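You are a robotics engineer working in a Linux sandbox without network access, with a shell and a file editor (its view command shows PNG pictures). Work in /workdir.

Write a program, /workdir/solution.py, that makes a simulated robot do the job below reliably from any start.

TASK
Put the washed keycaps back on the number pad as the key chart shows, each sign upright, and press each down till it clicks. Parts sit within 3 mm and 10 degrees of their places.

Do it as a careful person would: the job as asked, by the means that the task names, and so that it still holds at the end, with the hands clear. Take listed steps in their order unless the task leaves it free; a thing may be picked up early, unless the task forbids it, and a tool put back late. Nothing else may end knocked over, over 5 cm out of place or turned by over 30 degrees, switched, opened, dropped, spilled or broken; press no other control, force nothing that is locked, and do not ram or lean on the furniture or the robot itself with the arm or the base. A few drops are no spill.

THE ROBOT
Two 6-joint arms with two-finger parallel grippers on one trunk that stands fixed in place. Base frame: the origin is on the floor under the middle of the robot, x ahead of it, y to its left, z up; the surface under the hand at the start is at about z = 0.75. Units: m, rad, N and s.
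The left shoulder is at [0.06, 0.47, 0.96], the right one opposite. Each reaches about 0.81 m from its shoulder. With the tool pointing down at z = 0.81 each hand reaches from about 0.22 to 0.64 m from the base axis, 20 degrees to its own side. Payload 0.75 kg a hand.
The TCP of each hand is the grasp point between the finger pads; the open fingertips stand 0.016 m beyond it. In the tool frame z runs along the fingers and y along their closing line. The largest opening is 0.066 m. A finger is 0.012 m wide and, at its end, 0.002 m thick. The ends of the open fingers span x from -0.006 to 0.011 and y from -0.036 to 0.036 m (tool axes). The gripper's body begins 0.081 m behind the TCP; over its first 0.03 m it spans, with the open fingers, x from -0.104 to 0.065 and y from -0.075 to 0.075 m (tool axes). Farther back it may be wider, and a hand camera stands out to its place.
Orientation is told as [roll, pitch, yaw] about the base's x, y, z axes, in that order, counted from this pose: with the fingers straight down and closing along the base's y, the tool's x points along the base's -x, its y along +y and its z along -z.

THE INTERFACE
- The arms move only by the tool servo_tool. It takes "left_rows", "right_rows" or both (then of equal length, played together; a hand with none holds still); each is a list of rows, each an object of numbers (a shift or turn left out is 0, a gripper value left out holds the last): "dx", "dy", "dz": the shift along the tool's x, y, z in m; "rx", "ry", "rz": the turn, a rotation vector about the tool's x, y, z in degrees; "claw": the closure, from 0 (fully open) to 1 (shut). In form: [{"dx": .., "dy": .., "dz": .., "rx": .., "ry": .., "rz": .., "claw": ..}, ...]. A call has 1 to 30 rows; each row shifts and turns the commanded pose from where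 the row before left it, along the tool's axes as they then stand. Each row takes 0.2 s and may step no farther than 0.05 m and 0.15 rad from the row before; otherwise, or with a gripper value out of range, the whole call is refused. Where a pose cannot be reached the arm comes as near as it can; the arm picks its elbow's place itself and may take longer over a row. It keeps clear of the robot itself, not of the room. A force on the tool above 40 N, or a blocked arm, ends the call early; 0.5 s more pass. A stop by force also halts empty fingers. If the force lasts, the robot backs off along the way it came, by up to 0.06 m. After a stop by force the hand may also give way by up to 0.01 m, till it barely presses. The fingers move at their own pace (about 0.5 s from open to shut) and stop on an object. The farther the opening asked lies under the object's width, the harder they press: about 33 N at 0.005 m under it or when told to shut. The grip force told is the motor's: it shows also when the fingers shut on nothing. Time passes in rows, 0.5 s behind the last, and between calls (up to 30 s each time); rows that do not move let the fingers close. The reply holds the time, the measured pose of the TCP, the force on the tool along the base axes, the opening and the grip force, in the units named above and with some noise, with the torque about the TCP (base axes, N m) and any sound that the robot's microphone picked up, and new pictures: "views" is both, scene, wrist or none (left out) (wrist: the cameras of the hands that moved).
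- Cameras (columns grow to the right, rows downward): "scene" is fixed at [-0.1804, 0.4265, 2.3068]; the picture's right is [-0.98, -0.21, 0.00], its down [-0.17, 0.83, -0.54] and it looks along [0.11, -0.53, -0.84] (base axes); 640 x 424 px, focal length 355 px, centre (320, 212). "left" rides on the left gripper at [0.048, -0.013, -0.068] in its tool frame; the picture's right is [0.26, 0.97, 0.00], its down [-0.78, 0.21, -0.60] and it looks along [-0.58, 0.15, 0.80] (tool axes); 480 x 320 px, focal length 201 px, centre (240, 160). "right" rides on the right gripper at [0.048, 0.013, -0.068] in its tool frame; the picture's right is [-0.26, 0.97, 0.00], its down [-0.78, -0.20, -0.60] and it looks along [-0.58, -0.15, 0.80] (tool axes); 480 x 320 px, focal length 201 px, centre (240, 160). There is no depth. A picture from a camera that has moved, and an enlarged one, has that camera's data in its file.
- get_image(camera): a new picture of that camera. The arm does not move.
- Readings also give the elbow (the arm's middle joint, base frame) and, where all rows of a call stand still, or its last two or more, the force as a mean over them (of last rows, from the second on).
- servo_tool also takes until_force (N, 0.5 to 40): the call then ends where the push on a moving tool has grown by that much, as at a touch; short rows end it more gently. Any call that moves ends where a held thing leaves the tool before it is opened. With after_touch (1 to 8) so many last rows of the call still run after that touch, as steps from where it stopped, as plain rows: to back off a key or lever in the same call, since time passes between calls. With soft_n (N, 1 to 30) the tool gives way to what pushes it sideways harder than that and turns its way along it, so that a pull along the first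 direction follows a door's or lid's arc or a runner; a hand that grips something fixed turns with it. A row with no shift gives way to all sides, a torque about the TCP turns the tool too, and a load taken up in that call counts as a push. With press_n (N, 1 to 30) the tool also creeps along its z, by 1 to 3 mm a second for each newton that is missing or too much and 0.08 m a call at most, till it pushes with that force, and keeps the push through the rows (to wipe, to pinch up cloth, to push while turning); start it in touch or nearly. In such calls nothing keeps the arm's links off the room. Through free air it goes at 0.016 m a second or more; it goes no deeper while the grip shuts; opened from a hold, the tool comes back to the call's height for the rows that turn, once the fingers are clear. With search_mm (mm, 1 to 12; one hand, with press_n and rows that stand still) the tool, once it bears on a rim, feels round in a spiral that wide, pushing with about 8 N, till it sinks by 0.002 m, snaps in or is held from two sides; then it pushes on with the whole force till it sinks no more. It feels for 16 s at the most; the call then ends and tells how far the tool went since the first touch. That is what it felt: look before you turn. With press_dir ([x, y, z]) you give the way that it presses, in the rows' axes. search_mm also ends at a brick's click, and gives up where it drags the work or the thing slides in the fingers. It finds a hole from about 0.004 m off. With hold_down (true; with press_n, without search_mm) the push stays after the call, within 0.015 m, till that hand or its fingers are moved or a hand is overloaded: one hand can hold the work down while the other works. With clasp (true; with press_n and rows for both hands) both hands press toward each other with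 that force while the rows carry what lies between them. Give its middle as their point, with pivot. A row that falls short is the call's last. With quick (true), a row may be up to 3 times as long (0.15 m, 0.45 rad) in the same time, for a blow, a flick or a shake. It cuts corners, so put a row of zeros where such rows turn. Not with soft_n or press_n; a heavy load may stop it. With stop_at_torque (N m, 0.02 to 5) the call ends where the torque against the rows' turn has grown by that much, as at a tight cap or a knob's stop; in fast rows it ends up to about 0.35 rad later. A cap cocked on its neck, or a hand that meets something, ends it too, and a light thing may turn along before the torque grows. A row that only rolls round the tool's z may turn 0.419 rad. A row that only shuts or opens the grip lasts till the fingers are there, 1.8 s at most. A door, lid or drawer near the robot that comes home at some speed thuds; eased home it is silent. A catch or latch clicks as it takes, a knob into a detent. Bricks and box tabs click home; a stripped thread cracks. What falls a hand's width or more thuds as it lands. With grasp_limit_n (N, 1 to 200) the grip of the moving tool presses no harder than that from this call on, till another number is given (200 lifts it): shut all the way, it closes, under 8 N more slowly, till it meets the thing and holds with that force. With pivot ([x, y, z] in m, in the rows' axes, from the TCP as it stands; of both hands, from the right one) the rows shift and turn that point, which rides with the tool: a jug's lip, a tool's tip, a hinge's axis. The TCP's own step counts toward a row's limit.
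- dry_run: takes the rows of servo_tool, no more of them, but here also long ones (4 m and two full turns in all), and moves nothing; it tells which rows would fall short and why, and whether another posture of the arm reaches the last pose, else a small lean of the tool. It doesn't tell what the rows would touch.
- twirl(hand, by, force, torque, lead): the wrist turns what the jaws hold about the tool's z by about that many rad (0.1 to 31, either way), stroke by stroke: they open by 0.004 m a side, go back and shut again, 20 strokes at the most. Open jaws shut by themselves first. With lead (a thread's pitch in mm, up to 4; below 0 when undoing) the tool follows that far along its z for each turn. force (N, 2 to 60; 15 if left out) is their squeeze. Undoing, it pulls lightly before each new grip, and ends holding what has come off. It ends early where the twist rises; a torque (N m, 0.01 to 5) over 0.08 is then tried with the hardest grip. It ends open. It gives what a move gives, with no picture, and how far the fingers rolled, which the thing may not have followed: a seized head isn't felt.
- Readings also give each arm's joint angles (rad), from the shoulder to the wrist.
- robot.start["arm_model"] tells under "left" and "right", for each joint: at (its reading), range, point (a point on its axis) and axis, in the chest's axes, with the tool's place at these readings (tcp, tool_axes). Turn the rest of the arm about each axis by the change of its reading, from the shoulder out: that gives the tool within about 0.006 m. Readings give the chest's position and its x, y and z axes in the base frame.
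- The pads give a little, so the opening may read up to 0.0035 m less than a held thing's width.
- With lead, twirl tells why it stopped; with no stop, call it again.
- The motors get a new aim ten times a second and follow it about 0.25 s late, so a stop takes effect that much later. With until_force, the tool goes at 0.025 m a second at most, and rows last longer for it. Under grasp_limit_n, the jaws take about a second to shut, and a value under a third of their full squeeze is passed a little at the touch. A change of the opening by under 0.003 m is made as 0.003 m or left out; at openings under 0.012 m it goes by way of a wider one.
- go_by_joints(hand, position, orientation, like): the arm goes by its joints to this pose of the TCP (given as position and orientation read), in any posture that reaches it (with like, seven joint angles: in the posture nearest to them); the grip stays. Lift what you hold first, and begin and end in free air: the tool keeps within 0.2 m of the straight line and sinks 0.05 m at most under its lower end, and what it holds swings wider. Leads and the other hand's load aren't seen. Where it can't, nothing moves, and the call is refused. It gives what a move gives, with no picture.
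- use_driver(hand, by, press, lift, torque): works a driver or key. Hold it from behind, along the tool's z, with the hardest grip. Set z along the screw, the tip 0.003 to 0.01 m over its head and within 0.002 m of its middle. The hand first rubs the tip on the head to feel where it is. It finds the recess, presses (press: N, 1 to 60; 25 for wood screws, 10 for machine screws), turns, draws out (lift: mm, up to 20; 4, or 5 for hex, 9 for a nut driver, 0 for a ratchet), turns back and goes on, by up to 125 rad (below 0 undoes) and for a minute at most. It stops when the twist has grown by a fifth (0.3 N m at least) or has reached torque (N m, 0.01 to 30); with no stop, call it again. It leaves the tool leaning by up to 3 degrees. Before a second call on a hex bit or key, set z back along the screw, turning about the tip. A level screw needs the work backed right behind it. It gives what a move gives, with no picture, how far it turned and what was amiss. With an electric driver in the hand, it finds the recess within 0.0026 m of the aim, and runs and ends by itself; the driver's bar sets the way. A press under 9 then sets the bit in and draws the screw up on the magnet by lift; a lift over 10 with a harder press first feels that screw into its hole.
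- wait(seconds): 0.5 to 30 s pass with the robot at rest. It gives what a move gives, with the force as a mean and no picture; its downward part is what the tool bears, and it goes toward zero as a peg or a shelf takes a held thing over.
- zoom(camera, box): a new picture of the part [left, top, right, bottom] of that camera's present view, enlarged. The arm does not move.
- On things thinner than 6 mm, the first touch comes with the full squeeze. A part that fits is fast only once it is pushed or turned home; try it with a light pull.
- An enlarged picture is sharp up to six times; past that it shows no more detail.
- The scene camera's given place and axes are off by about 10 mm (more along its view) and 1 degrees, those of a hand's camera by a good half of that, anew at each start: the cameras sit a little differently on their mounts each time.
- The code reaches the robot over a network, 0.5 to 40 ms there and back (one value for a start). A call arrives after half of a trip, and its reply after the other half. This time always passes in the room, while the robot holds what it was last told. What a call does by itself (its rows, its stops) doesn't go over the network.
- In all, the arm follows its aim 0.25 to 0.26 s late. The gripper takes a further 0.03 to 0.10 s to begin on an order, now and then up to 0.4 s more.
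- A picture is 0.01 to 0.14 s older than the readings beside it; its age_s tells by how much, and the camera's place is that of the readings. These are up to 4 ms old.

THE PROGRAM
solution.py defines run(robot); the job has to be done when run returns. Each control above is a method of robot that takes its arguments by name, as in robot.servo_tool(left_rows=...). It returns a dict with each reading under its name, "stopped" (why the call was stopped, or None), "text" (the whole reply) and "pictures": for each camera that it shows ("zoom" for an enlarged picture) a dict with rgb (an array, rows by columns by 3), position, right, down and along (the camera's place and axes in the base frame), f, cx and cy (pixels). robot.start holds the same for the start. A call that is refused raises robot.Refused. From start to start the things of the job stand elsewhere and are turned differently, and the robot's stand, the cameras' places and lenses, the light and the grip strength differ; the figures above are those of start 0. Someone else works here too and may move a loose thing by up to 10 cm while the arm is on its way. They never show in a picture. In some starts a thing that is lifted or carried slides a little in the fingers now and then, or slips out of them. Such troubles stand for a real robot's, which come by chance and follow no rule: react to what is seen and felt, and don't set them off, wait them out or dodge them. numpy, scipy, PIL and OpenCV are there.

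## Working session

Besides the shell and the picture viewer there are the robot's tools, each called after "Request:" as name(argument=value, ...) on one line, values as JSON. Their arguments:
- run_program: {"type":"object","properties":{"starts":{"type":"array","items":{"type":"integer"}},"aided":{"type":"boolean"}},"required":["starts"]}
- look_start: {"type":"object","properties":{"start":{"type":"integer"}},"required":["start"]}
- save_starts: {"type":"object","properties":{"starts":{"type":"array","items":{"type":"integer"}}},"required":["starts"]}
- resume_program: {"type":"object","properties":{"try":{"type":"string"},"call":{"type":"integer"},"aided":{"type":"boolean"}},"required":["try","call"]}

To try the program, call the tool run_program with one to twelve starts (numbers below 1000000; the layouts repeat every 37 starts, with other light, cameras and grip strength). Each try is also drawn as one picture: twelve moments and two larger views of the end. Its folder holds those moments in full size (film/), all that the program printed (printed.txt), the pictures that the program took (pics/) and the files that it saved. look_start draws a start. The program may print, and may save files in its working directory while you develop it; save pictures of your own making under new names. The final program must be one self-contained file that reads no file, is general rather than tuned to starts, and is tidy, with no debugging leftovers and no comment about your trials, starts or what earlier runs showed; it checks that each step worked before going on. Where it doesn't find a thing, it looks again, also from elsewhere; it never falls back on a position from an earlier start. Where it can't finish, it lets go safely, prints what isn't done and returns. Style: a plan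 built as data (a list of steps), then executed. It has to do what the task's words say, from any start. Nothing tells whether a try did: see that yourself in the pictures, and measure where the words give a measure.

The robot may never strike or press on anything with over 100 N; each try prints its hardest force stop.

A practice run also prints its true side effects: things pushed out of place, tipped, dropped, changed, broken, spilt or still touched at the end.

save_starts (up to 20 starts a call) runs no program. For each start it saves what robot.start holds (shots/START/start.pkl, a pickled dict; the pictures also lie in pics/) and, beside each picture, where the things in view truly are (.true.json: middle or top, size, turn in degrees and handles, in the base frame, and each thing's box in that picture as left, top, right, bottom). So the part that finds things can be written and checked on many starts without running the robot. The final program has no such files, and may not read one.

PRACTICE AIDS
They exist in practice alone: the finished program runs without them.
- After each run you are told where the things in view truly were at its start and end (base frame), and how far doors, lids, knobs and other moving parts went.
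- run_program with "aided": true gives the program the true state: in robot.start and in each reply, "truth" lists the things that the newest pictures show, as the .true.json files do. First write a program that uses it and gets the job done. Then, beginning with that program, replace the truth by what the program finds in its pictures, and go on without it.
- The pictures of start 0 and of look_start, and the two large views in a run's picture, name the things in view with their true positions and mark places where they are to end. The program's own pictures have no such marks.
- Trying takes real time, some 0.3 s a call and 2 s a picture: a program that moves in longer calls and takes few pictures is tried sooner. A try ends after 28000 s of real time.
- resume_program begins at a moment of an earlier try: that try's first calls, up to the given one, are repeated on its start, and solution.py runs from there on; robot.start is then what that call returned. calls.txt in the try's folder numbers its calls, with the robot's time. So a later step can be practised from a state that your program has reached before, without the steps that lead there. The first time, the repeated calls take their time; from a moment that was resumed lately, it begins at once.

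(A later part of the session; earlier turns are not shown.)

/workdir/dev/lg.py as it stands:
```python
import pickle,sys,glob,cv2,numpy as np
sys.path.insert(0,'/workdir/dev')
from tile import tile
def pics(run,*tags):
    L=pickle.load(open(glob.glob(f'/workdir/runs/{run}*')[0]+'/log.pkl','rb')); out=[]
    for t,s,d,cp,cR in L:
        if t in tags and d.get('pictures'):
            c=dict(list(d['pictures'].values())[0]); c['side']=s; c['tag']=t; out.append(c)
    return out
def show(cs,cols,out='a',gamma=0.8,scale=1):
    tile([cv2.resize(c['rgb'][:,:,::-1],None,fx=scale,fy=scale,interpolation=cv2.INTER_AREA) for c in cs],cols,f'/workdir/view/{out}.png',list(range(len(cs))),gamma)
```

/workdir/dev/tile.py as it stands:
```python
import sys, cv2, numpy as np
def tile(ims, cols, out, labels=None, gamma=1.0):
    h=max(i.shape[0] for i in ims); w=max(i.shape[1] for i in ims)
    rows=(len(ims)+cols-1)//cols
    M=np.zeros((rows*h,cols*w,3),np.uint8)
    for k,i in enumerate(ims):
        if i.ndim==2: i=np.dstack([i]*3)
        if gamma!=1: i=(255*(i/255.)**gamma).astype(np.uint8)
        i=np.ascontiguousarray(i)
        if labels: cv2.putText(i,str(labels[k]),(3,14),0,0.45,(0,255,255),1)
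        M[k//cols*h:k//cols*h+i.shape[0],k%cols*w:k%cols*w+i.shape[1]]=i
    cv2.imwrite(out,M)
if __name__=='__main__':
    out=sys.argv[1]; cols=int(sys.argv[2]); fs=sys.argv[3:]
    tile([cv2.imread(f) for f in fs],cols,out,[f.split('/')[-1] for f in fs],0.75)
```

```bash
cd /workdir && cat src/p5_desk.py dev/spy.py
```

```text
# ---------------------------------------------------------------- what lies where, and how to get at it

def grip_on(quarter, tilt=0.0):
    """The tool's pose in the frame of a thing's top: turned by quarters, and leaning about its closing line."""
    rotation = about_z(quarter * math.pi / 2) @ TOOL_DOWN @ about_y(-tilt)
    return frame((0, 0, 4 * MM - GRIP_DEPTH), rotation) @ frame((0, 0, 4 * MM - FINGERTIP))


# The grips with their costs: upright, leaning toward the camera, and leaning away from it.
GRIPS = [((tilt / 22) ** 2 + 4 * (tilt < 0), grip_on(quarter, tilt * DEG))
         for tilt in (0, 10, 18, 25, 31, 37, 43, -12, -22) for quarter in range(4)]


def width_in(sign, grip):
    return float(2 * half_size(sign) @ np.abs(grip[:2, 1]))


def opening_for(sign, grip, play):
    return min(width_in(sign, grip) + 2 * play, FULL_OPENING)


def outside(points, pose, half):
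    """How far points lie outside a rectangle as seen from above; below zero inside it."""
    beyond = np.abs(carry(inverse(pose), points)[..., :2]) - half
    return np.linalg.norm(np.maximum(beyond, 0), axis=-1) + np.minimum(beyond.max(axis=-1), 0)


def room_at(points, rectangles):
    return np.min([outside(points, *rectangle) for rectangle in rectangles], axis=0)


def outline_of(half):
    return np.array([[a * half[0], b * half[1], 0] for a in (-1, 0, 1) for b in (-1, 0, 1)])


def body_of(pad):
    return flat(pad) @ frame(PAD_MIDDLE), PAD_HALF


def between(start, goal, share):
    spin = wrap(yaw_of(goal) - yaw_of(start))
    return level(*(start[:3, 3] + share * (goal[:3, 3] - start[:3, 3])), yaw_of(start) + share * spin)


def swept_by(start, goal):
    """The rectangles that the pad covers on its way."""
    return [body_of(between(start, goal, share)) for share in np.linspace(0, 1, 9)]


def excess(value, unit):
    return (np.maximum(value, 0) / unit) ** 2


def stack_of(spots, yaw):
    poses = np.tile(level(0, 0, 0, yaw), (len(spots), 1, 1))
    poses[:, :3, 3] = spots
    return poses


def upright_stretch(side, points):
    """The arm's stretch when it grips at these points from straight above."""
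    return np.linalg.norm(points + UP * (HAND + FINGERTIP - GRIP_DEPTH) - SHOULDER[side], axis=-1)


class Desk:
    """What is known of the things, and the choices that follow from it."""

    def __init__(self):
        self.pad = self.home = None  # the pad's pose now and at first
        self.chart, self.chart_face = None, None  # the sign of each cell, and the chart's pose
        self.board = None  # its pose and half size
        self.caps = {}  # the pose of each loose cap
        self.strays = []  # where something else lies on the board
        self.seated = {}  # the sign on each filled cell
        self.clicked = set()
        self.failed = collections.Counter()  # how often each grip has not worked on a cap

    def others(self, sign):
        return ([(flat(pose), half_size(other)) for other, pose in self.caps.items() if other != sign]
                + [(frame(point), np.full(2, 15 * MM)) for point in self.strays] + [body_of(self.pad)])

    def top_of(self, pad, cell):
        """The pose of the top of a cell's cap, or else of its stem."""
        return seat_of(pad, cell) if cell in self.seated else pad @ frame(STEMS[cell] + UP * STEM_TOP)

    def strain(self, side, pose, margin=0.0):
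        """How hard a pose is for an arm: zero if easy, infinite if out of reach or too near the stand or the chart."""
        hand = carry(pose, HAND_CORNERS)
        x, y, z = np.moveaxis(hand, -1, 0)
        stand = np.minimum(np.where(z < STAND_TOP, x - STAND_EDGE, 1),
                           np.hypot(x - SHOULDER[side][0], y - SHOULDER[side][1]) - COLUMN_RADIUS)
        along, _, before = np.moveaxis(carry(inverse(self.chart_face), hand), -1, 0)
        beside = np.maximum(CHART_EDGES[0] - along.max(axis=-1), along.min(axis=-1) - CHART_EDGES[1])
        to_stand, to_chart = stand.min(axis=-1) - margin, np.maximum(before.min(axis=-1), beside) - margin
        reach, roll = stretch(side, pose) + margin, np.abs(joints_for(side, pose)[5]) + 20 * margin
        cost = (excess(reach - 0.53, 0.03) + excess(30 * MM - np.minimum(to_stand, to_chart), 11 * MM)
                + 0.05 * roll + excess(roll - 2.6, 0.2))
        return np.where((reach > FULL_STRETCH) | (to_stand < -12 * MM) | (to_chart < -3 * MM) | (roll > 2.97), np.inf, cost)

    def grip_cost(self, side, sign, grip):
        cap, half = flat(self.caps[sign]), opening_for(sign, grip, PICK_PLAY) / 2
        fingers = [(x * MM, hand * (half + y * MM), FINGERTIP - z * MM)
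                   for x in (-6, 2, 10) for hand in (-1, 1) for y in (0, 4) for z in (0, 10)]
        room = room_at(carry(cap @ grip, fingers), self.others(sign)).min()
        cramped = math.inf if room < MM else excess(10 * MM - room, 3 * MM)
        return self.strain(side, cap @ grip) + cramped + 3 * (width_in(sign, grip) > 30 * MM)

    def distrust(self, side, sign, grip):
        return 4 * self.failed[side, sign, grip.tobytes()]

    def seating_grips(self, side, sign, pad):
        """The upright grips that suit a cap, each with the strain of holding it so on its stem."""
        seat = flat(seat_of(pad, self.chart.index(sign)))
        return [(self.strain(side, seat @ grip), grip) for _, grip in GRIPS[:4] if width_in(sign, grip) < 30 * MM]

    def seating_grip(self, side, sign):
        """The grip with which an arm can bring a cap straight to its stem, or None."""
        cap = self.caps[sign]
        ways = [(cost + self.grip_cost(side, sign, grip), grip) for cost, grip in self.seating_grips(side, sign, self.pad)
                if stretch(side, cap @ grip) < EASY_STRETCH + 15 * MM and not is_tipped(cap)]
        ways = [(cost + self.distrust(side, sign, grip), grip) for cost, grip in ways if cost < 10]
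        return min(ways, key=lambda way: way[0])[1] if ways else None

    def way_to_press(self, cell):
        """The cost, the arm and the grip with which a cap is best pressed down on its stem."""
        seat = flat(seat_of(self.pad, cell))
        return min(((lean + self.strain(side, seat @ grip), side, grip) for side in SHOULDER for lean, grip in GRIPS
                    if width_in(self.seated[cell], grip) < 30 * MM), key=lambda way: way[0])

    def sits_right(self, picture, cell):
        """Whether a close picture shows the cell's own sign upright in its place."""
        sign, seat = self.seated[cell], seat_of(self.pad, cell)
        if not picture.shows(carry(seat, box_corners((FACE, FACE), 0, 0))).all():
            return False
        cap, likeness = fit_sign(picture, sign, match_sign(picture, sign, seat, 6 * MM)[0])
        place = picture.at_height(picture.project(cap[:3, 3]), seat[2, 3])
        return likeness > 0.8 and length(place - seat[:3, 3]) < 3 * MM and abs(wrap(yaw_of(cap) - yaw_of(seat))) < 6 * DEG

    def spots(self):
        """Places all over the board, at the height of a cap's top."""
        pose, half = self.board
        x, y = np.meshgrid(*[np.arange(-size, size, 10 * MM) for size in half])
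        return carry(pose, np.column_stack([x.ravel(), y.ravel(), np.full(x.size, CAP_HEIGHT)]))

    def ways_to_grip(self, sign):
        """The best ways to take a loose cap, each as its cost, the arm and the grip."""
        return sorted(((lean + self.grip_cost(side, sign, grip) + self.distrust(side, sign, grip), side, grip)
                       for side in SHOULDER for lean, grip in GRIPS), key=lambda way: way[0])[:12]

    def way_to_put(self, sign, cap, ways, worker, goal):
        """The arm, grip and new pose that get a cap off the pad's way to its goal and into the worker's reach.

        Where there is no room for that, any pose off that way will do. Gives None if there is none.
        """
        spots = self.spots()
        blocks = self.others(sign) + swept_by(self.pad, goal)
        spots = spots[room_at(spots, blocks) > CAP_WIDTH]
        choices = []
        for yaw in np.arange(0, 360, 30) * DEG:
            places = stack_of(spots, yaw)
            outlines = carry(places, outline_of(half_size(sign)))
            room, rim = room_at(outlines, blocks).min(axis=1), -outside(outlines, *self.board).max(axis=1)
            onward = np.min([cost + 2 * self.strain(worker, places @ grip, 12 * MM)
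                             for cost, grip in self.seating_grips(worker, sign, goal)], axis=0)
            fitness = (np.where((room < 22 * MM) | (rim < 3 * MM), np.inf, 0) + excess(36 * MM - room, 7 * MM)
                       + excess(15 * MM - rim, 8 * MM) + np.minimum(onward, 20 * (1 + upright_stretch(worker, spots)))
                       + 2 * np.linalg.norm(spots - cap[:3, 3], axis=1) + 0.1 * abs(wrap(yaw - yaw_of(cap))))
            for cost, side, grip in ways:
                costs = cost + fitness + self.strain(side, places @ grip, 5 * MM)
                choices.append((costs.min(), side, grip, places[costs.argmin()]))
        cost, *way = min(choices, key=lambda choice: choice[0])
        return way if cost < math.inf else None

    def in_the_way(self, goal):
        """The loose caps that the pad would touch on its way, or leave too little room to grip."""
        swept = swept_by(self.pad, goal)
        outlines = {sign: carry(pose, outline_of(half_size(sign))) for sign, pose in self.caps.items()}
        return [sign for sign, outline in outlines.items() if room_at(outline, swept).min() < 18 * MM]

    def handle(self, goal):
        """The cost, the arm, the cell and the grip with which the pad is best slid to a pose."""
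        way, levers = (inverse(self.pad) @ goal)[:3, 3], STEMS - PAD_MIDDLE
        heading = way / max(length(way), MM)
        # A grip beside the pad's line of travel twists it; one behind its middle lets it swing round a bare stem.
        beside, behind = np.abs(np.cross(levers, heading)[:, 2]), np.maximum(-levers @ heading, 0)
        choices = []
        for side, (lean, grip) in itertools.product(SHOULDER, GRIPS[:24]):
            costs = sum(self.strain(side, np.array([flat(self.top_of(pad, cell)) for cell in range(len(CELLS))]) @ grip)
                        for pad in (self.pad, between(self.pad, goal, 0.5), goal))
            for cell, cost in enumerate(costs + 2 * lean):
                if cell in self.clicked:
                    cost += (beside[cell] + behind[cell] / 4) / (12 * MM) + 3 * (width_in(self.seated[cell], grip) > 30 * MM)
                else:
                    cost += (beside[cell] + 2 * behind[cell]) / (12 * MM) + 10 * bool(self.clicked)
                choices.append((cost, side, cell, grip))
        return min(choices, key=lambda choice: choice[0])

    def workplace(self, side):
        """The cost and the pose of the best place for the pad where one arm reaches all its stems."""
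        spots, choices = self.spots(), []
        helper = next(other for other in SHOULDER if other != side)
        shared = spots[(upright_stretch(side, spots) < 0.55) & (upright_stretch(helper, spots) < 0.62)
                       & (outside(spots, *self.board) < -20 * MM) & (spots[:, 0] > STAND_EDGE + 80 * MM)]
        for x, y in itertools.product(np.arange(-20, 11) * 0.01, np.arange(-30, 31) * 0.01):
            goal = frame((x, y, 0)) @ flat(self.pad)
            seats = carry(goal, STEMS + UP * SEATED_TOP)
            reach, nearest = upright_stretch(side, seats).max(), seats[:, 0].min() - STAND_EDGE
            overhang = outside(carry(body_of(goal)[0], outline_of(PAD_HALF)), *self.board).max()
            if 0.5 < reach < EASY_STRETCH + 10 * MM and overhang < 5 * MM and nearest > 80 * MM:
                no_handover = not np.any(outside(shared, *body_of(goal)) > 50 * MM)
                choices.append((2 * excess(reach - 0.53, 0.03) + 15 * math.hypot(x, y) + len(self.in_the_way(goal))
                                + excess(overhang + 10 * MM, 10 * MM) + excess(100 * MM - nearest, 12 * MM)
                                + 20 * no_handover, goal))
        cost, goal = min(choices, key=lambda choice: choice[0], default=(math.inf, self.pad))
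        return cost + self.handle(goal)[0], goal


import pickle, time, traceback, builtins
np.set_printoptions(precision=1, suppress=True, linewidth=170)
LOG=[]; TRACE=[]; STACK=[]
def trace(*a): TRACE.append(f"{len(LOG):4d} {'.'*len(STACK)}"+' '.join(str(x) for x in a))
def dpose(A,B):
    D=inverse(A)@B; return np.round(np.r_[D[:3,3]*1e3,turn_of(D[:3,:3])/DEG],1)
def short(x):
    if isinstance(x,Arm): return x.side[0]
    if isinstance(x,np.ndarray) and x.shape==(4,4): return f"<{x[0,3]*1e3:.0f},{x[1,3]*1e3:.0f},{x[2,3]*1e3:.0f},y{yaw_of(x)/DEG:.0f},t{math.acos(min(1,abs(x[2,2])))/DEG:.0f}>"
    if isinstance(x,np.ndarray): return str(np.round(x*1e3))
    if isinstance(x,float): return f'{x:.3f}'
    return str(x)
class Spy:
    def __init__(s,r): s._r=r; s.start=r.start; s.Refused=r.Refused
    def __getattr__(s,n):
        def f(**k):
            d=getattr(s._r,n)(**k); e=dict(d); e.pop('text',None)
            e['pictures']={a:{**b,'rgb':None} for a,b in (d.get('pictures') or {}).items()}
            LOG.append(['/'.join(STACK),n,e,k,None])
            if d.get('heard') or d.get('stopped'): trace('HEARD',d.get('heard'),d.get('stopped'))
            return d
        return f
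def wrapm(name):
    f=getattr(Job,name)
    def g(self,*a):
        if name not in('see_pad','see_held','descend','push_home','let_go'): trace(name,*map(short,a))
        STACK.append(name); old=self.desk.pad; h=a[0].held if name=='see_held' else None
        try: r=f(self,*a)
        except Setback as e:
            if not getattr(e,'seen',0): trace('SETBACK',e); e.seen=1; builtins.print(len(LOG),'/'.join(STACK),end=' ')
            raise
        finally: STACK.pop()
        if name=='see_pad':
            arm=a[0]; x=''
            if arm.holds: x=dpose(seat_of(self.desk.pad,self.desk.chart.index(arm.holds)),arm.pose@arm.held)
            trace('pad' if r else 'NOPAD',dpose(old,self.desk.pad),x)
        if name=='see_held': trace('held',dpose(h,a[0].held),a[0].opening)
        if name=='descend': trace('desc',dpose(a[1],a[0].pose),round(stretch(a[0].side,a[1]),3))
        if name=='get_bearings': trace('pad',short(self.desk.pad),*[(x.bias/DEG,np.array(x.shifts).round(4).tolist()) for x in self.arms.values()])
        if name=='study_chart': trace(self.desk.chart,short(self.desk.chart_face))
        if name=='scan': trace('caps',len(self.desk.caps),'missing',self.missing())
        if name=='choose_workplace': trace(self.worker,short(self.workplace),short(self.desk.board[0]),short(self.desk.board[1]),{k:short(v) for k,v in self.desk.caps.items()})
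        if name=='slide': trace('slid',short(self.desk.pad))
        if name in('thread',): trace('->',r,'load',a[0].load)
        return r
    setattr(Job,name,g)
for _n in 'get_bearings study_chart scan survey find_pad see_pad see_held descend pick put shift thread push_home seat set_straight take_hold press choose_workplace clear_way slide drag check let_go'.split():
    if hasattr(Job,_n): wrapm(_n)
_pf=Arm.picture_from
def _pf2(self,data):
    p=_pf(self,data); LOG[-1][4]=(p.pose,self.pose); return p
Arm.picture_from=_pf2
_run=run
def run(robot):
    T0=time.time()
    try: _run(Spy(robot))
    finally:
        builtins.print('calls',len(LOG),'clock',round(time.time()-T0))
        pickle.dump(LOG,open('log.pkl','wb')); open('trace.txt','w').write('\n'.join(TRACE)+'\n')
```

Request:
run_program(starts=[73,62,50,102,43,2,8,10,12,15,16,21])

```text
start 73: the program ran to its end; ended at 940 s after 785 calls; force stops 0; side effects: none; picture: runs/017_start73/film.png
truly, at the start (base frame, m): number pad middle [0.537, -0.013, 0.768], turned -89.0 degrees; keycap middle [0.436, 0.254, 0.764], turned 101.0 degrees; keycap middle [0.596, -0.228, 0.764], turned 118.0 degrees; keycap middle [0.362, 0.308, 0.764], turned -94.0 degrees; keycap middle [0.625, 0.299, 0.764], turned -36.0 degrees; keycap middle [0.498, 0.142, 0.764], turned -88.0 degrees; keycap middle [0.528, -0.178, 0.764], turned -162.0 degrees; keycap middle [0.414, 0.135, 0.764], turned -99.0 degrees; long keycap middle [0.595, 0.14, 0.764], turned -106.0 degrees; keycap middle [0.497, 0.313, 0.764], turned -81.0 degrees; keycap middle [0.501, 0.225, 0.764], turned -109.0 degrees; keycap middle [0.51, -0.337, 0.764], turned -98.0 degrees; keycap middle [0.392, -0.364, 0.764],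 turned 180.0 degrees; keycap middle [0.607, -0.333, 0.764], turned -105.0 degrees; keycap middle [0.512, -0.249, 0.764], turned -74.0 degrees; long keycap middle [0.378, -0.237, 0.764], turned -146.0 degrees
truly, at the end (base frame, m): number pad middle [0.542, -0.015, 0.768], turned -91.0 degrees; keycap middle [0.601, 0.033, 0.782], turned -91.0 degrees; keycap middle [0.6, 0.0, 0.782], turned -91.0 degrees; keycap middle [0.6, -0.033, 0.782], turned -91.0 degrees; keycap middle [0.599, -0.065, 0.782], turned -91.0 degrees; keycap middle [0.568, 0.034, 0.782], turned -91.0 degrees; keycap middle [0.567, 0.001, 0.782], turned -91.0 degrees; keycap middle [0.567, -0.032, 0.782], turned -91.0 degrees; long keycap middle [0.55, -0.065, 0.782], turned -91.0 degrees; keycap middle [0.535, 0.034, 0.782], turned -91.0 degrees; keycap middle [0.534, 0.001, 0.782], turned -91.0 degrees; keycap middle [0.534, -0.032, 0.782], turned -91.0 degrees; keycap middle [0.502, 0.035, 0.782], turned -91.0 degrees; keycap middle [0.501, 0.002, 0.782], turned -90.0 degrees; keycap middle [0.501, -0.031, 0.782], turned -91.0 degrees; long keycap middle [0.484, -0.064, 0.782], turned -90.0 degrees
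53 clear_way/shift/pick Setback: cap 3 is not where it was.
Setback: the number pad has not come to its workplace.
All caps are on their stems and pressed home.
calls 785 clock 1116

start 62: the program ran to its end; ended at 894 s after 752 calls; force stops 0; side effects: none; picture: runs/017_start62/film.png
truly, at the start (base frame, m): number pad middle [0.532, 0.042, 0.768], turned -89.0 degrees; keycap middle [0.406, 0.278, 0.764], turned -91.0 degrees; keycap middle [0.56, -0.185, 0.764], turned 97.0 degrees; keycap middle [0.409, 0.356, 0.764], turned -70.0 degrees; keycap middle [0.635, 0.344, 0.764], turned 35.0 degrees; keycap middle [0.495, 0.197, 0.764], turned -89.0 degrees; keycap middle [0.496, -0.098, 0.764], turned 174.0 degrees; keycap middle [0.41, 0.19, 0.764], turned -99.0 degrees; long keycap middle [0.591, 0.194, 0.764], turned -107.0 degrees; keycap middle [0.494, 0.367, 0.764], turned -82.0 degrees; keycap middle [0.498, 0.28, 0.764], turned -109.0 degrees; keycap middle [0.503, -0.283, 0.764], turned -99.0 degrees; keycap middle [0.382, -0.275, 0.764], turned -125.0 degrees; keycap middle [0.593, -0.238, 0.764], turned -50.0 degrees; keycap middle [0.506, -0.194, 0.764], turned -74.0 degrees; long keycap middle [0.413, -0.194, 0.764], turned -103.0 degrees
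truly, at the end (base frame, m): number pad middle [0.537, 0.041, 0.768], turned -88.0 degrees; keycap middle [0.593, 0.092, 0.782], turned -88.0 degrees; keycap middle [0.594, 0.059, 0.782], turned -88.0 degrees; keycap middle [0.595, 0.026, 0.782], turned -88.0 degrees; keycap middle [0.596, -0.007, 0.782], turned -89.0 degrees; keycap middle [0.56, 0.091, 0.782], turned -88.0 degrees; keycap middle [0.561, 0.058, 0.782], turned -88.0 degrees; keycap middle [0.562, 0.025, 0.782], turned -88.0 degrees; long keycap middle [0.547, -0.009, 0.782], turned -88.0 degrees; keycap middle [0.527, 0.09, 0.782], turned -88.0 degrees; keycap middle [0.528, 0.057, 0.782], turned -88.0 degrees; keycap middle [0.529, 0.024, 0.782], turned -88.0 degrees; keycap middle [0.494, 0.089, 0.782], turned -87.0 degrees; keycap middle [0.495, 0.056, 0.782], turned -88.0 degrees; keycap middle [0.496, 0.023, 0.782], turned -88.0 degrees; long keycap middle [0.481, -0.011, 0.782], turned -88.0 degrees
All caps are on their stems and pressed home.
calls 752 clock 1087

start 50: the program ran to its end; ended at 887 s after 729 calls; force stops 0; side effects: none; picture: runs/017_start50/film.png
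truly, at the start (base frame, m): number pad middle [0.545, 0.04, 0.768], turned -90.0 degrees; keycap middle [0.422, 0.278, 0.764], turned -92.0 degrees; keycap middle [0.596, -0.191, 0.764], turned 144.0 degrees; keycap middle [0.426, 0.356, 0.764], turned -70.0 degrees; keycap middle [0.601, 0.363, 0.764], turned -85.0 degrees; keycap middle [0.509, 0.195, 0.764], turned -89.0 degrees; keycap middle [0.521, -0.093, 0.764], turned 88.0 degrees; keycap middle [0.425, 0.19, 0.764], turned -100.0 degrees; long keycap middle [0.606, 0.192, 0.764], turned -108.0 degrees; keycap middle [0.511, 0.366, 0.764], turned -82.0 degrees; keycap middle [0.512, 0.266, 0.764], turned 4.0 degrees; keycap middle [0.344, -0.305, 0.764], turned -129.0 degrees; keycap middle [0.608, -0.282, 0.764], turned -106.0 degrees; keycap middle [0.451, -0.17, 0.764], turned -33.0 degrees; long keycap middle [0.393, -0.202, 0.764], turned -11.0 degrees; long keycap middle [0.604, 0.271, 0.764], turned -71.0 degrees
truly, at the end (base frame, m): number pad middle [0.554, 0.046, 0.768], turned -89.0 degrees; keycap middle [0.611, 0.096, 0.782], turned -89.0 degrees; keycap middle [0.612, 0.063, 0.782], turned -89.0 degrees; keycap middle [0.612, 0.03, 0.782], turned -89.0 degrees; keycap middle [0.612, -0.003, 0.782], turned -89.0 degrees; keycap middle [0.578, 0.096, 0.782], turned -90.0 degrees; keycap middle [0.579, 0.063, 0.782], turned -89.0 degrees; keycap middle [0.579, 0.03, 0.782], turned -89.0 degrees; long keycap middle [0.563, -0.004, 0.782], turned -89.0 degrees; keycap middle [0.545, 0.095, 0.782], turned -89.0 degrees; keycap middle [0.546, 0.062, 0.782], turned -90.0 degrees; keycap middle [0.546, 0.029, 0.782], turned -88.0 degrees; keycap middle [0.512, 0.095, 0.782], turned -89.0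 degrees; keycap middle [0.513, 0.062, 0.782], turned -89.0 degrees; keycap middle [0.513, 0.029, 0.782], turned -88.0 degrees; long keycap middle [0.497, -0.005, 0.782], turned -89.0 degrees
All caps are on their stems and pressed home.
calls 729 clock 1076

start 102: the program ran to its end; ended at 853 s after 693 calls; force stops 0; side effects: none; picture: runs/017_start102/film.png
truly, at the start (base frame, m): number pad middle [0.495, -0.06, 0.768], turned -90.0 degrees; keycap middle [0.408, 0.222, 0.764], turned 150.0 degrees; keycap middle [0.556, -0.295, 0.764], turned -70.0 degrees; keycap middle [0.319, 0.251, 0.764], turned 155.0 degrees; keycap middle [0.632, 0.243, 0.762], turned 9.0 degrees; keycap middle [0.459, 0.095, 0.764], turned -89.0 degrees; keycap middle [0.447, -0.215, 0.764], turned -43.0 degrees; keycap middle [0.375, 0.09, 0.764], turned -100.0 degrees; long keycap middle [0.556, 0.092, 0.764], turned -108.0 degrees; keycap middle [0.461, 0.266, 0.764], turned -82.0 degrees; keycap middle [0.499, 0.193, 0.764], turned -62.0 degrees; keycap middle [0.461, -0.384, 0.764], turned -99.0 degrees; keycap middle [0.375, -0.385, 0.764], turned -76.0 degrees; keycap middle [0.558, -0.382, 0.764], turned -106.0 degrees; keycap middle [0.465, -0.296, 0.764], turned -75.0 degrees; long keycap middle [0.373, -0.294, 0.764], turned -104.0 degrees
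truly, at the end (base frame, m): number pad middle [0.497, -0.057, 0.768], turned -90.0 degrees; keycap middle [0.555, -0.007, 0.782], turned -90.0 degrees; keycap middle [0.555, -0.04, 0.782], turned -90.0 degrees; keycap middle [0.555, -0.073, 0.782], turned -90.0 degrees; keycap middle [0.556, -0.106, 0.782], turned -90.0 degrees; keycap middle [0.522, -0.007, 0.782], turned -89.0 degrees; keycap middle [0.522, -0.04, 0.782], turned -89.0 degrees; keycap middle [0.522, -0.073, 0.782], turned -89.0 degrees; long keycap middle [0.506, -0.106, 0.782], turned -89.0 degrees; keycap middle [0.489, -0.007, 0.782], turned -90.0 degrees; keycap middle [0.489, -0.04, 0.782], turned -90.0 degrees; keycap middle [0.489, -0.073, 0.782], turned -90.0 degrees; keycap middle [0.456, -0.007, 0.782], turned -88.0 degrees; keycap middle [0.456, -0.04, 0.782], turned -89.0 degrees; keycap middle [0.456, -0.073, 0.782], turned -89.0 degrees; long keycap middle [0.44, -0.107, 0.782], turned -90.0 degrees
All caps are on their stems and pressed home.
calls 693 clock 1081

start 43: the program ran to its end; ended at 879 s after 733 calls; force stops 0; side effects: none; picture: runs/017_start43/film.png
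truly, at the start (base frame, m): number pad middle [0.545, -0.06, 0.768], turned -90.0 degrees; keycap middle [0.422, 0.178, 0.764], turned -92.0 degrees; keycap middle [0.606, -0.295, 0.764], turned -70.0 degrees; keycap middle [0.364, 0.244, 0.764], turned -68.0 degrees; keycap middle [0.624, 0.247, 0.764], turned -52.0 degrees; keycap middle [0.509, 0.095, 0.764], turned -89.0 degrees; keycap middle [0.565, -0.208, 0.764], turned 104.0 degrees; keycap middle [0.425, 0.09, 0.764], turned -100.0 degrees; long keycap middle [0.606, 0.092, 0.764], turned -108.0 degrees; keycap middle [0.463, 0.248, 0.764], turned 5.0 degrees; keycap middle [0.513, 0.178, 0.764], turned -110.0 degrees; keycap middle [0.511, -0.384, 0.764], turned -99.0 degrees; keycap middle [0.353, -0.358, 0.764], turned -79.0 degrees; keycap middle [0.608, -0.382, 0.764], turned -106.0 degrees; keycap middle [0.515, -0.296, 0.764], turned -75.0 degrees; long keycap middle [0.352, -0.289, 0.764], turned -51.0 degrees
truly, at the end (base frame, m): number pad middle [0.549, -0.061, 0.768], turned -91.0 degrees; keycap middle [0.609, -0.012, 0.782], turned -91.0 degrees; keycap middle [0.608, -0.045, 0.782], turned -91.0 degrees; keycap middle [0.607, -0.078, 0.782], turned -92.0 degrees; keycap middle [0.606, -0.111, 0.782], turned -92.0 degrees; keycap middle [0.576, -0.012, 0.782], turned -91.0 degrees; keycap middle [0.575, -0.045, 0.782], turned -91.0 degrees; keycap middle [0.574, -0.078, 0.782], turned -92.0 degrees; long keycap middle [0.557, -0.11, 0.782], turned -91.0 degrees; keycap middle [0.543, -0.011, 0.782], turned -91.0 degrees; keycap middle [0.542, -0.044, 0.782], turned -90.0 degrees; keycap middle [0.541, -0.077, 0.782], turned -92.0 degrees; keycap middle [0.51, -0.01, 0.782],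 turned -91.0 degrees; keycap middle [0.509, -0.043, 0.782], turned -92.0 degrees; keycap middle [0.508, -0.076, 0.782], turned -92.0 degrees; long keycap middle [0.491, -0.109, 0.782], turned -91.0 degrees
Setback: the number pad has not come to its workplace.
All caps are on their stems and pressed home.
calls 733 clock 1080

start 2: the program ran to its end; ended at 808 s after 684 calls; force stops 0; side effects: none; picture: runs/017_start2/film.png
truly, at the start (base frame, m): number pad middle [0.495, -0.01, 0.768], turned -90.0 degrees; keycap middle [0.372, 0.228, 0.764], turned -92.0 degrees; keycap middle [0.556, -0.245, 0.764], turned -70.0 degrees; keycap middle [0.377, 0.306, 0.764], turned -70.0 degrees; keycap middle [0.593, 0.31, 0.764], turned -98.0 degrees; keycap middle [0.459, 0.145, 0.764], turned -89.0 degrees; keycap middle [0.47, -0.14, 0.764], turned -17.0 degrees; keycap middle [0.375, 0.14, 0.764], turned -100.0 degrees; long keycap middle [0.556, 0.142, 0.764], turned -108.0 degrees; keycap middle [0.461, 0.316, 0.764], turned -82.0 degrees; keycap middle [0.463, 0.228, 0.764], turned -110.0 degrees; keycap middle [0.461, -0.334, 0.764], turned -99.0 degrees; keycap middle [0.326, -0.323, 0.764], turned -135.0 degrees; keycap middle [0.465, -0.246, 0.764], turned -75.0 degrees; long keycap middle [0.373, -0.244, 0.764], turned -104.0 degrees; long keycap middle [0.554, 0.221, 0.764], turned -71.0 degrees
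truly, at the end (base frame, m): number pad middle [0.496, -0.006, 0.768], turned -89.0 degrees; keycap middle [0.554, 0.044, 0.782], turned -90.0 degrees; keycap middle [0.554, 0.011, 0.782], turned -90.0 degrees; keycap middle [0.555, -0.022, 0.782], turned -89.0 degrees; keycap middle [0.555, -0.055, 0.782], turned -91.0 degrees; keycap middle [0.521, 0.044, 0.782], turned -89.0 degrees; keycap middle [0.521, 0.011, 0.782], turned -89.0 degrees; keycap middle [0.522, -0.022, 0.782], turned -91.0 degrees; long keycap middle [0.505, -0.056, 0.782], turned -89.0 degrees; keycap middle [0.488, 0.043, 0.782], turned -90.0 degrees; keycap middle [0.488, 0.01, 0.782], turned -89.0 degrees; keycap middle [0.489, -0.023, 0.782], turned -89.0 degrees; keycap middle [0.455, 0.043, 0.782], turned -90.0 degrees; keycap middle [0.455, 0.01, 0.782], turned -89.0 degrees; keycap middle [0.456, -0.023, 0.782], turned -89.0 degrees; long keycap middle [0.439, -0.056, 0.782], turned -90.0 degrees
All caps are on their stems and pressed home.
calls 684 clock 1013

start 8: the program ran to its end; ended at 739 s after 641 calls; force stops 0; side effects: none; picture: runs/017_start8/film.png
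truly, at the start (base frame, m): number pad middle [0.395, 0.04, 0.768], turned -90.0 degrees; keycap middle [0.272, 0.278, 0.764], turned -92.0 degrees; keycap middle [0.456, -0.195, 0.764], turned -70.0 degrees; keycap middle [0.276, 0.356, 0.764], turned -70.0 degrees; keycap middle [0.451, 0.363, 0.764], turned -85.0 degrees; keycap middle [0.359, 0.195, 0.764], turned -89.0 degrees; keycap middle [0.338, -0.073, 0.764], turned -47.0 degrees; keycap middle [0.275, 0.19, 0.764], turned -100.0 degrees; long keycap middle [0.456, 0.192, 0.764], turned -108.0 degrees; keycap middle [0.361, 0.366, 0.764], turned -82.0 degrees; keycap middle [0.366, 0.26, 0.764], turned -124.0 degrees; keycap middle [0.361, -0.284, 0.764], turned -99.0 degrees; keycap middle [0.259, -0.279, 0.764], turned -156.0 degrees; keycap middle [0.462, -0.255, 0.764], turned -104.0 degrees; keycap middle [0.365, -0.195, 0.764], turned -75.0 degrees; long keycap middle [0.273, -0.194, 0.764], turned -104.0 degrees
truly, at the end (base frame, m): number pad middle [0.397, 0.04, 0.768], turned -89.0 degrees; keycap middle [0.454, 0.091, 0.782], turned -88.0 degrees; keycap middle [0.454, 0.058, 0.782], turned -89.0 degrees; keycap middle [0.455, 0.025, 0.782], turned -88.0 degrees; keycap middle [0.455, -0.008, 0.782], turned -89.0 degrees; keycap middle [0.421, 0.09, 0.782], turned -89.0 degrees; keycap middle [0.421, 0.057, 0.782], turned -88.0 degrees; keycap middle [0.422, 0.024, 0.782], turned -89.0 degrees; long keycap middle [0.406, -0.009, 0.782], turned -89.0 degrees; keycap middle [0.388, 0.089, 0.782], turned -89.0 degrees; keycap middle [0.388, 0.056, 0.782], turned -89.0 degrees; keycap middle [0.389, 0.023, 0.782], turned -89.0 degrees; keycap middle [0.355, 0.089, 0.782], turned -88.0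 degrees; keycap middle [0.355, 0.056, 0.782], turned -89.0 degrees; keycap middle [0.356, 0.023, 0.782], turned -89.0 degrees; long keycap middle [0.34, -0.011, 0.782], turned -89.0 degrees
All caps are on their stems and pressed home.
calls 641 clock 939

start 10: the program ran to its end; ended at 840 s after 691 calls; force stops 0; side effects: none; picture: runs/017_start10/film.png
truly, at the start (base frame, m): number pad middle [0.495, -0.11, 0.768], turned -90.0 degrees; keycap middle [0.372, 0.128, 0.764], turned -92.0 degrees; keycap middle [0.556, -0.345, 0.764], turned -70.0 degrees; keycap middle [0.377, 0.206, 0.764], turned -70.0 degrees; keycap middle [0.589, 0.2, 0.764], turned 155.0 degrees; keycap middle [0.459, 0.045, 0.764], turned -89.0 degrees; keycap middle [0.43, -0.232, 0.764], turned 170.0 degrees; keycap middle [0.375, 0.04, 0.764], turned -100.0 degrees; long keycap middle [0.556, 0.042, 0.764], turned -108.0 degrees; keycap middle [0.461, 0.216, 0.764], turned -82.0 degrees; keycap middle [0.463, 0.128, 0.764], turned -110.0 degrees; keycap middle [0.461, -0.434, 0.764], turned -99.0 degrees; keycap middle [0.315, -0.425, 0.764], turned 142.0 degrees; keycap middle [0.465, -0.346, 0.764], turned -75.0 degrees; long keycap middle [0.373, -0.344, 0.764], turned -104.0 degrees; long keycap middle [0.554, 0.121, 0.764], turned -71.0 degrees
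truly, at the end (base frame, m): number pad middle [0.489, -0.099, 0.768], turned -89.0 degrees; keycap middle [0.546, -0.049, 0.782], turned -89.0 degrees; keycap middle [0.547, -0.082, 0.782], turned -89.0 degrees; keycap middle [0.547, -0.115, 0.782], turned -89.0 degrees; keycap middle [0.548, -0.148, 0.782], turned -88.0 degrees; keycap middle [0.513, -0.049, 0.782], turned -89.0 degrees; keycap middle [0.514, -0.082, 0.782], turned -88.0 degrees; keycap middle [0.514, -0.115, 0.782], turned -89.0 degrees; long keycap middle [0.499, -0.149, 0.782], turned -89.0 degrees; keycap middle [0.48, -0.05, 0.782], turned -89.0 degrees; keycap middle [0.481, -0.083, 0.782], turned -89.0 degrees; keycap middle [0.481, -0.116, 0.782], turned -89.0 degrees; keycap middle [0.447, -0.051, 0.782], turned -89.0 degrees; keycap middle [0.448, -0.084, 0.782], turned -89.0 degrees; keycap middle [0.448, -0.117, 0.782], turned -89.0 degrees; long keycap middle [0.433, -0.15, 0.782], turned -89.0 degrees
241 seat/pick Setback: cap 2 is not where it was.
All caps are on their stems and pressed home.
calls 691 clock 1048

start 12: the program ran to its end; ended at 789 s after 666 calls; force stops 0; side effects: none; picture: runs/017_start12/film.png
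truly, at the start (base frame, m): number pad middle [0.445, 0.04, 0.768], turned -90.0 degrees; keycap middle [0.322, 0.278, 0.764], turned -92.0 degrees; keycap middle [0.482, -0.183, 0.764], turned 174.0 degrees; keycap middle [0.283, 0.336, 0.764], turned -77.0 degrees; keycap middle [0.501, 0.363, 0.764], turned -85.0 degrees; keycap middle [0.409, 0.195, 0.764], turned -89.0 degrees; keycap middle [0.397, -0.093, 0.764], turned 113.0 degrees; long keycap middle [0.506, 0.192, 0.764], turned -108.0 degrees; keycap middle [0.411, 0.366, 0.764], turned -82.0 degrees; keycap middle [0.413, 0.279, 0.764], turned -110.0 degrees; keycap middle [0.451, -0.248, 0.764], turned -45.0 degrees; keycap middle [0.325, -0.285, 0.764], turned -76.0 degrees; keycap middle [0.513, -0.237, 0.764], turned -23.0 degrees; keycap middle [0.399, -0.2, 0.764], turned -29.0 degrees; long keycap middle [0.323, -0.194, 0.764], turned -104.0 degrees; long keycap middle [0.504, 0.271, 0.764], turned -71.0 degrees
truly, at the end (base frame, m): number pad middle [0.445, 0.036, 0.768], turned -90.0 degrees; keycap middle [0.503, 0.085, 0.782], turned -90.0 degrees; keycap middle [0.503, 0.052, 0.782], turned -90.0 degrees; keycap middle [0.503, 0.019, 0.782], turned -90.0 degrees; keycap middle [0.502, -0.014, 0.782], turned -90.0 degrees; keycap middle [0.47, 0.086, 0.782], turned -89.0 degrees; keycap middle [0.47, 0.053, 0.782], turned -90.0 degrees; keycap middle [0.47, 0.02, 0.782], turned -90.0 degrees; long keycap middle [0.453, -0.013, 0.782], turned -90.0 degrees; keycap middle [0.437, 0.086, 0.782], turned -90.0 degrees; keycap middle [0.437, 0.053, 0.782], turned -90.0 degrees; keycap middle [0.437, 0.02, 0.782], turned -90.0 degrees; keycap middle [0.404, 0.086, 0.782], turned -89.0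 degrees; keycap middle [0.404, 0.053, 0.782], turned -89.0 degrees; keycap middle [0.404, 0.02, 0.782], turned -89.0 degrees; long keycap middle [0.387, -0.013, 0.782], turned -90.0 degrees
All caps are on their stems and pressed home.
calls 666 clock 1009

start 15: the program ran to its end; ended at 866 s after 752 calls; force stops 0; side effects: none; picture: runs/017_start15/film.png
truly, at the start (base frame, m): number pad middle [0.495, -0.01, 0.768], turned -90.0 degrees; keycap middle [0.392, 0.253, 0.764], turned -96.0 degrees; keycap middle [0.556, -0.245, 0.764], turned -70.0 degrees; keycap middle [0.377, 0.306, 0.764], turned -70.0 degrees; keycap middle [0.551, 0.313, 0.764], turned -86.0 degrees; keycap middle [0.459, 0.145, 0.764], turned -89.0 degrees; keycap middle [0.426, -0.138, 0.764], turned -145.0 degrees; keycap middle [0.375, 0.14, 0.764], turned -100.0 degrees; long keycap middle [0.556, 0.142, 0.764], turned -108.0 degrees; keycap middle [0.461, 0.316, 0.764], turned -82.0 degrees; keycap middle [0.467, 0.215, 0.764], turned 145.0 degrees; keycap middle [0.461, -0.334, 0.764], turned -99.0 degrees; keycap middle [0.375, -0.335, 0.764], turned -76.0 degrees; keycap middle [0.558, -0.332, 0.764], turned -106.0 degrees; keycap middle [0.465, -0.246, 0.764], turned -75.0 degrees; long keycap middle [0.373, -0.244, 0.764], turned -104.0 degrees
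truly, at the end (base frame, m): number pad middle [0.496, -0.009, 0.768], turned -90.0 degrees; keycap middle [0.554, 0.041, 0.782], turned -90.0 degrees; keycap middle [0.554, 0.008, 0.782], turned -90.0 degrees; keycap middle [0.554, -0.025, 0.782], turned -90.0 degrees; keycap middle [0.554, -0.058, 0.782], turned -90.0 degrees; keycap middle [0.521, 0.041, 0.782], turned -90.0 degrees; keycap middle [0.521, 0.008, 0.782], turned -90.0 degrees; keycap middle [0.521, -0.025, 0.782], turned -90.0 degrees; long keycap middle [0.505, -0.058, 0.782], turned -90.0 degrees; keycap middle [0.488, 0.041, 0.782], turned -90.0 degrees; keycap middle [0.488, 0.008, 0.782], turned -90.0 degrees; keycap middle [0.488, -0.025, 0.782], turned -90.0 degrees; keycap middle [0.455, 0.041, 0.782], turned -90.0 degrees; keycap middle [0.455, 0.008, 0.782], turned -90.0 degrees; keycap middle [0.455, -0.025, 0.782], turned -90.0 degrees; long keycap middle [0.439, -0.058, 0.782], turned -90.0 degrees
129 slide/take_hold Setback: the number pad is not where it was.
All caps are on their stems and pressed home.
calls 752 clock 1085

start 16: the program ran to its end; ended at 807 s after 669 calls; force stops 0; side effects: none; picture: runs/017_start16/film.png
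truly, at the start (base frame, m): number pad middle [0.495, 0.04, 0.768], turned -90.0 degrees; keycap middle [0.372, 0.278, 0.764], turned -92.0 degrees; keycap middle [0.521, -0.185, 0.764], turned -62.0 degrees; keycap middle [0.595, 0.354, 0.764], turned -166.0 degrees; keycap middle [0.459, 0.195, 0.764], turned -89.0 degrees; keycap middle [0.442, -0.081, 0.764], turned 29.0 degrees; keycap middle [0.375, 0.19, 0.764], turned -100.0 degrees; long keycap middle [0.556, 0.192, 0.764], turned -108.0 degrees; keycap middle [0.461, 0.366, 0.764], turned -82.0 degrees; keycap middle [0.463, 0.278, 0.764], turned -110.0 degrees; keycap middle [0.403, -0.292, 0.764], turned 34.0 degrees; keycap middle [0.545, -0.247, 0.764], turned -95.0 degrees; keycap middle [0.445, -0.19, 0.764], turned 130.0 degrees; long keycap middle [0.373, -0.194, 0.764], turned -104.0 degrees; long keycap middle [0.554, 0.271, 0.764], turned -71.0 degrees; keycap middle [0.426, -0.144, 0.764], turned -130.0 degrees
truly, at the end (base frame, m): number pad middle [0.498, 0.042, 0.768], turned -90.0 degrees; keycap middle [0.556, 0.092, 0.782], turned -89.0 degrees; keycap middle [0.556, 0.059, 0.782], turned -89.0 degrees; keycap middle [0.556, 0.026, 0.782], turned -90.0 degrees; keycap middle [0.556, -0.007, 0.782], turned -90.0 degrees; keycap middle [0.523, 0.091, 0.782], turned -89.0 degrees; keycap middle [0.523, 0.058, 0.782], turned -89.0 degrees; keycap middle [0.523, 0.025, 0.782], turned -90.0 degrees; long keycap middle [0.507, -0.008, 0.782], turned -90.0 degrees; keycap middle [0.49, 0.091, 0.782], turned -89.0 degrees; keycap middle [0.49, 0.058, 0.782], turned -89.0 degrees; keycap middle [0.49, 0.025, 0.782], turned -89.0 degrees; keycap middle [0.457, 0.091, 0.782], turned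 -89.0 degrees; keycap middle [0.457, 0.058, 0.782], turned -89.0 degrees; keycap middle [0.457, 0.025, 0.782], turned -89.0 degrees; long keycap middle [0.441, -0.008, 0.782], turned -90.0 degrees
All caps are on their stems and pressed home.
calls 669 clock 1044

start 21: the program ran to its end; ended at 884 s after 684 calls; force stops 0; side effects: none; picture: runs/017_start21/film.png
truly, at the start (base frame, m): number pad middle [0.445, -0.01, 0.768], turned -90.0 degrees; keycap middle [0.322, 0.228, 0.764], turned -92.0 degrees; keycap middle [0.506, -0.245, 0.764], turned -70.0 degrees; keycap middle [0.308, 0.306, 0.764], turned 113.0 degrees; keycap middle [0.501, 0.313, 0.764], turned -86.0 degrees; keycap middle [0.409, 0.145, 0.764], turned -89.0 degrees; keycap middle [0.457, -0.149, 0.764], turned 46.0 degrees; long keycap middle [0.506, 0.142, 0.764], turned -108.0 degrees; keycap middle [0.411, 0.316, 0.764], turned -82.0 degrees; keycap middle [0.425, 0.24, 0.764], turned -25.0 degrees; keycap middle [0.411, -0.334, 0.764], turned -99.0 degrees; keycap middle [0.325, -0.335, 0.764], turned -76.0 degrees; keycap middle [0.415, -0.246, 0.764], turned -75.0 degrees; long keycap middle [0.285, -0.231, 0.764], turned -170.0 degrees; long keycap middle [0.504, 0.221, 0.764], turned -71.0 degrees; keycap middle [0.335, -0.171, 0.764], turned -122.0 degrees
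truly, at the end (base frame, m): number pad middle [0.443, -0.006, 0.768], turned -90.0 degrees; keycap middle [0.501, 0.043, 0.782], turned -90.0 degrees; keycap middle [0.501, 0.01, 0.782], turned -91.0 degrees; keycap middle [0.501, -0.023, 0.782], turned -91.0 degrees; keycap middle [0.5, -0.056, 0.782], turned -91.0 degrees; keycap middle [0.468, 0.043, 0.782], turned -90.0 degrees; keycap middle [0.468, -0.023, 0.782], turned -91.0 degrees; long keycap middle [0.451, -0.055, 0.782], turned -90.0 degrees; keycap middle [0.435, 0.044, 0.782], turned -90.0 degrees; keycap middle [0.435, 0.011, 0.782], turned -90.0 degrees; keycap middle [0.435, -0.022, 0.782], turned -90.0 degrees; keycap middle [0.402, 0.044, 0.782], turned -91.0 degrees; keycap middle [0.402, 0.011, 0.782], turned -91.0 degrees; keycap middle [0.402, -0.022, 0.782], turned -91.0 degrees; long keycap middle [0.385, -0.055, 0.782], turned -90.0 degrees; long keycap middle [0.369, 0.028, 0.782], turned -90.0 degrees
365 shift/pick Setback: cap NUM is not where it was.
All caps are on their stems and pressed home.
calls 684 clock 1066
```

```bash
cd /workdir && cp solution.py dev/good_017.py; for d in runs/017_start*; do echo "$d pops=$(grep -c 'HEARD.*pop' $d/trace.txt) nopad=$(grep -c NOPAD $d/trace.txt) press=$(grep -c ' press ' $d/trace.txt) threadfail=$(grep -c -- '-> False' $d/trace.txt)"; grep -E "HEARD" $d/trace.txt | grep -v "snap\|click" | head; done; ls runs/017_start73 runs/017_start73/film
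```

```text
runs/017_start10 pops=0 nopad=0 press=0 threadfail=0
runs/017_start102 pops=0 nopad=0 press=0 threadfail=0
runs/017_start12 pops=0 nopad=0 press=0 threadfail=1
runs/017_start15 pops=0 nopad=3 press=0 threadfail=1
runs/017_start16 pops=0 nopad=0 press=0 threadfail=0
runs/017_start2 pops=0 nopad=0 press=0 threadfail=0
runs/017_start21 pops=0 nopad=0 press=0 threadfail=0
runs/017_start43 pops=0 nopad=0 press=0 threadfail=0
runs/017_start50 pops=0 nopad=0 press=0 threadfail=0
runs/017_start62 pops=0 nopad=0 press=0 threadfail=1
runs/017_start73 pops=0 nopad=0 press=0 threadfail=0
runs/017_start8 pops=0 nopad=0 press=0 threadfail=1
runs/017_start73:
calls.txt
film
film.png
log.pkl
pics
printed.txt
solution.py
trace.txt

runs/017_start73/film:
00_0s.png
01_41s.png
02_85s.png
03_110s.png
04_159s.png
05_223s.png
06_314s.png
07_433s.png
08_603s.png
09_707s.png
10_826s.png
11_940s.png
```

```bash
cd /workdir && for s in 73 43; do echo == $s; grep -nE "slide|slid|drag|workplace|take_hold" runs/017_start$s/trace.txt | cut -c1-200; done; cat dev/sh.py dev/lib.py
```

```text
== 73
14:  49 choose_workplace
51: 147 slide <435,-216,777,y-89,t0>
52: 147 .take_hold r 14 <-0,-4,7,y90,t18>
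56: 154 .drag r 14 <-0,-4,7,y90,t18> <435,-216,777,y-89,t0>
63: 169 slid <435,-205,777,y-79,t1>
64: 169 choose_workplace
72: 187 slide <445,-225,777,y-79,t0>
73: 187 .take_hold r 13 <0,0,8,y0,t0>
77: 194 .drag r 13 <0,0,8,y0,t0> <445,-225,777,y-79,t0>
80: 201 slid <443,-222,777,y-79,t1>
339: 757 slide <535,-16,777,y-89,t0>
340: 757 .take_hold r 14 <-0,-2,8,y90,t10>
344: 763 .drag r 14 <-0,-2,8,y90,t10> <535,-16,777,y-89,t0>
351: 778 slid <542,-22,777,y-91,t1>
== 43
14:  53 choose_workplace
39: 121 slide <441,-222,777,y-90,t0>
40: 121 .take_hold r 14 <-0,-2,8,y90,t10>
44: 127 .drag r 14 <-0,-2,8,y90,t10> <441,-222,777,y-90,t0>
51: 142 slid <442,-214,777,y-83,t0>
52: 142 choose_workplace
60: 157 slide <452,-234,777,y-83,t0>
61: 157 .take_hold r 13 <0,0,8,y0,t0>
65: 164 .drag r 13 <0,0,8,y0,t0> <452,-234,777,y-83,t0>
68: 171 slid <443,-217,775,y-83,t0>
323: 705 slide <541,-62,777,y-90,t0>
324: 705 .take_hold r 14 <-0,-2,8,y90,t10>
328: 711 .drag r 14 <-0,-2,8,y90,t10> <541,-62,777,y-90,t0>
335: 726 slid <546,-65,777,y-92,t0>
from lib import *
# usage: sh.py run start:i,i,a-b ... [c=cols]
run=sys.argv[1]; fs=[]; cols=3
for a in sys.argv[2:]:
    if a.startswith('c='): cols=int(a[2:]); continue
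    s,ids=a.split(':'); R=Run(run,s)
    for t in ids.split(','):
        lo,hi=(t.split('-')*2)[:2] if '-' in t else (t,t)
        fs+=[(s,R,i) for i in range(int(lo),int(hi)+1) if i in R.file]
tile([cv2.imread(r.file[i]) for s,r,i in fs],cols,'/workdir/view/a.png',[f'{s}:{i} {r.L[i][0]}' for s,r,i in fs],.8); print(len(fs))
import glob,pickle,json,time,sys
sys.path.insert(0,'/workdir'); sys.path.insert(0,'/workdir/dev')
exec(''.join(open(f).read() for f in sorted(glob.glob('/workdir/src/p*.py'))))
from lg import pics,show
from tile import tile
np.set_printoptions(precision=4,suppress=True,linewidth=160)
def rawpic(c): return Picture(c,frame(c['position'],Rotation.from_matrix(np.array([c['right'],c['down'],c['along']]).T).as_matrix()))
def dpose(A,B):
    D=inverse(A)@B; return np.round(np.r_[D[:3,3]*1e3,turn_of(D[:3,:3])/DEG],2)
def truth(s):
    t={}
    for c in ['scene','left','right']:
        for x in json.load(open(f'/workdir/shots/{s}/pics/000_{c}.true.json'))['things']: t[tuple(x['centre'])]=x
    return list(t.values())
class Run:
    def __init__(s,name,start):
        s.dir=f'/workdir/runs/{name}_start{start}'; s.L=pickle.load(open(s.dir+'/log.pkl','rb'))
        fs=sorted((f for f in glob.glob(s.dir+'/pics/*.png') if not f.split('/')[-1].startswith('000_')),key=lambda f:int(f.split('/')[-1].split('_')[0]))
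        idx=[i for i,e in enumerate(s.L) if e[2]['pictures']]; s.file=dict(zip(idx,fs))
        if len(idx)!=len(fs): print('count differs',len(idx),len(fs))
    def pic(s,i):
        d=dict(list(s.L[i][2]['pictures'].values())[0]); d['rgb']=cv2.imread(s.file[i])[...,::-1]
        p=Picture(d,s.L[i][4][0]); p.tool=s.L[i][4][1]; return p
    def show(s,ids,cols=3,out='/workdir/view/a.png',gamma=.8):
        ids=[i for i in ids if i in s.file]; tile([cv2.imread(s.file[i]) for i in ids],cols,out,[f'{i} {s.L[i][0]}' for i in ids],gamma)
```

```bash
cd /workdir && cat > dev/ends.py <<'EOF'
import sys,glob,cv2,numpy as np
sys.path.insert(0,'/workdir/dev')
from tile import tile
run=sys.argv[1]; ims=[];names=[]
for d in sorted(glob.glob(f'/workdir/runs/{run}_start*'),key=lambda d:int(d.split('start')[1])):
    fs=sorted(glob.glob(d+'/pics/*.png'),key=lambda f:int(f.split('/')[-1].split('_')[0]))
    f=[f for f in fs if 'zoom' not in f][-1]
    ims.append(cv2.imread(f)); names.append(d.split('_')[-1])
tile(ims,3,'/workdir/view/a.png',names,.8)
EOF
python3 dev/ends.py 017; ls runs/017_start73/pics | tail -12
```

```text
832_right.json
832_right.png
834_right.json
834_right.png
835_zoom.json
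835_zoom.png
836_zoom.json
836_zoom.png
837_zoom.json
837_zoom.png
838_zoom.json
838_zoom.png
```

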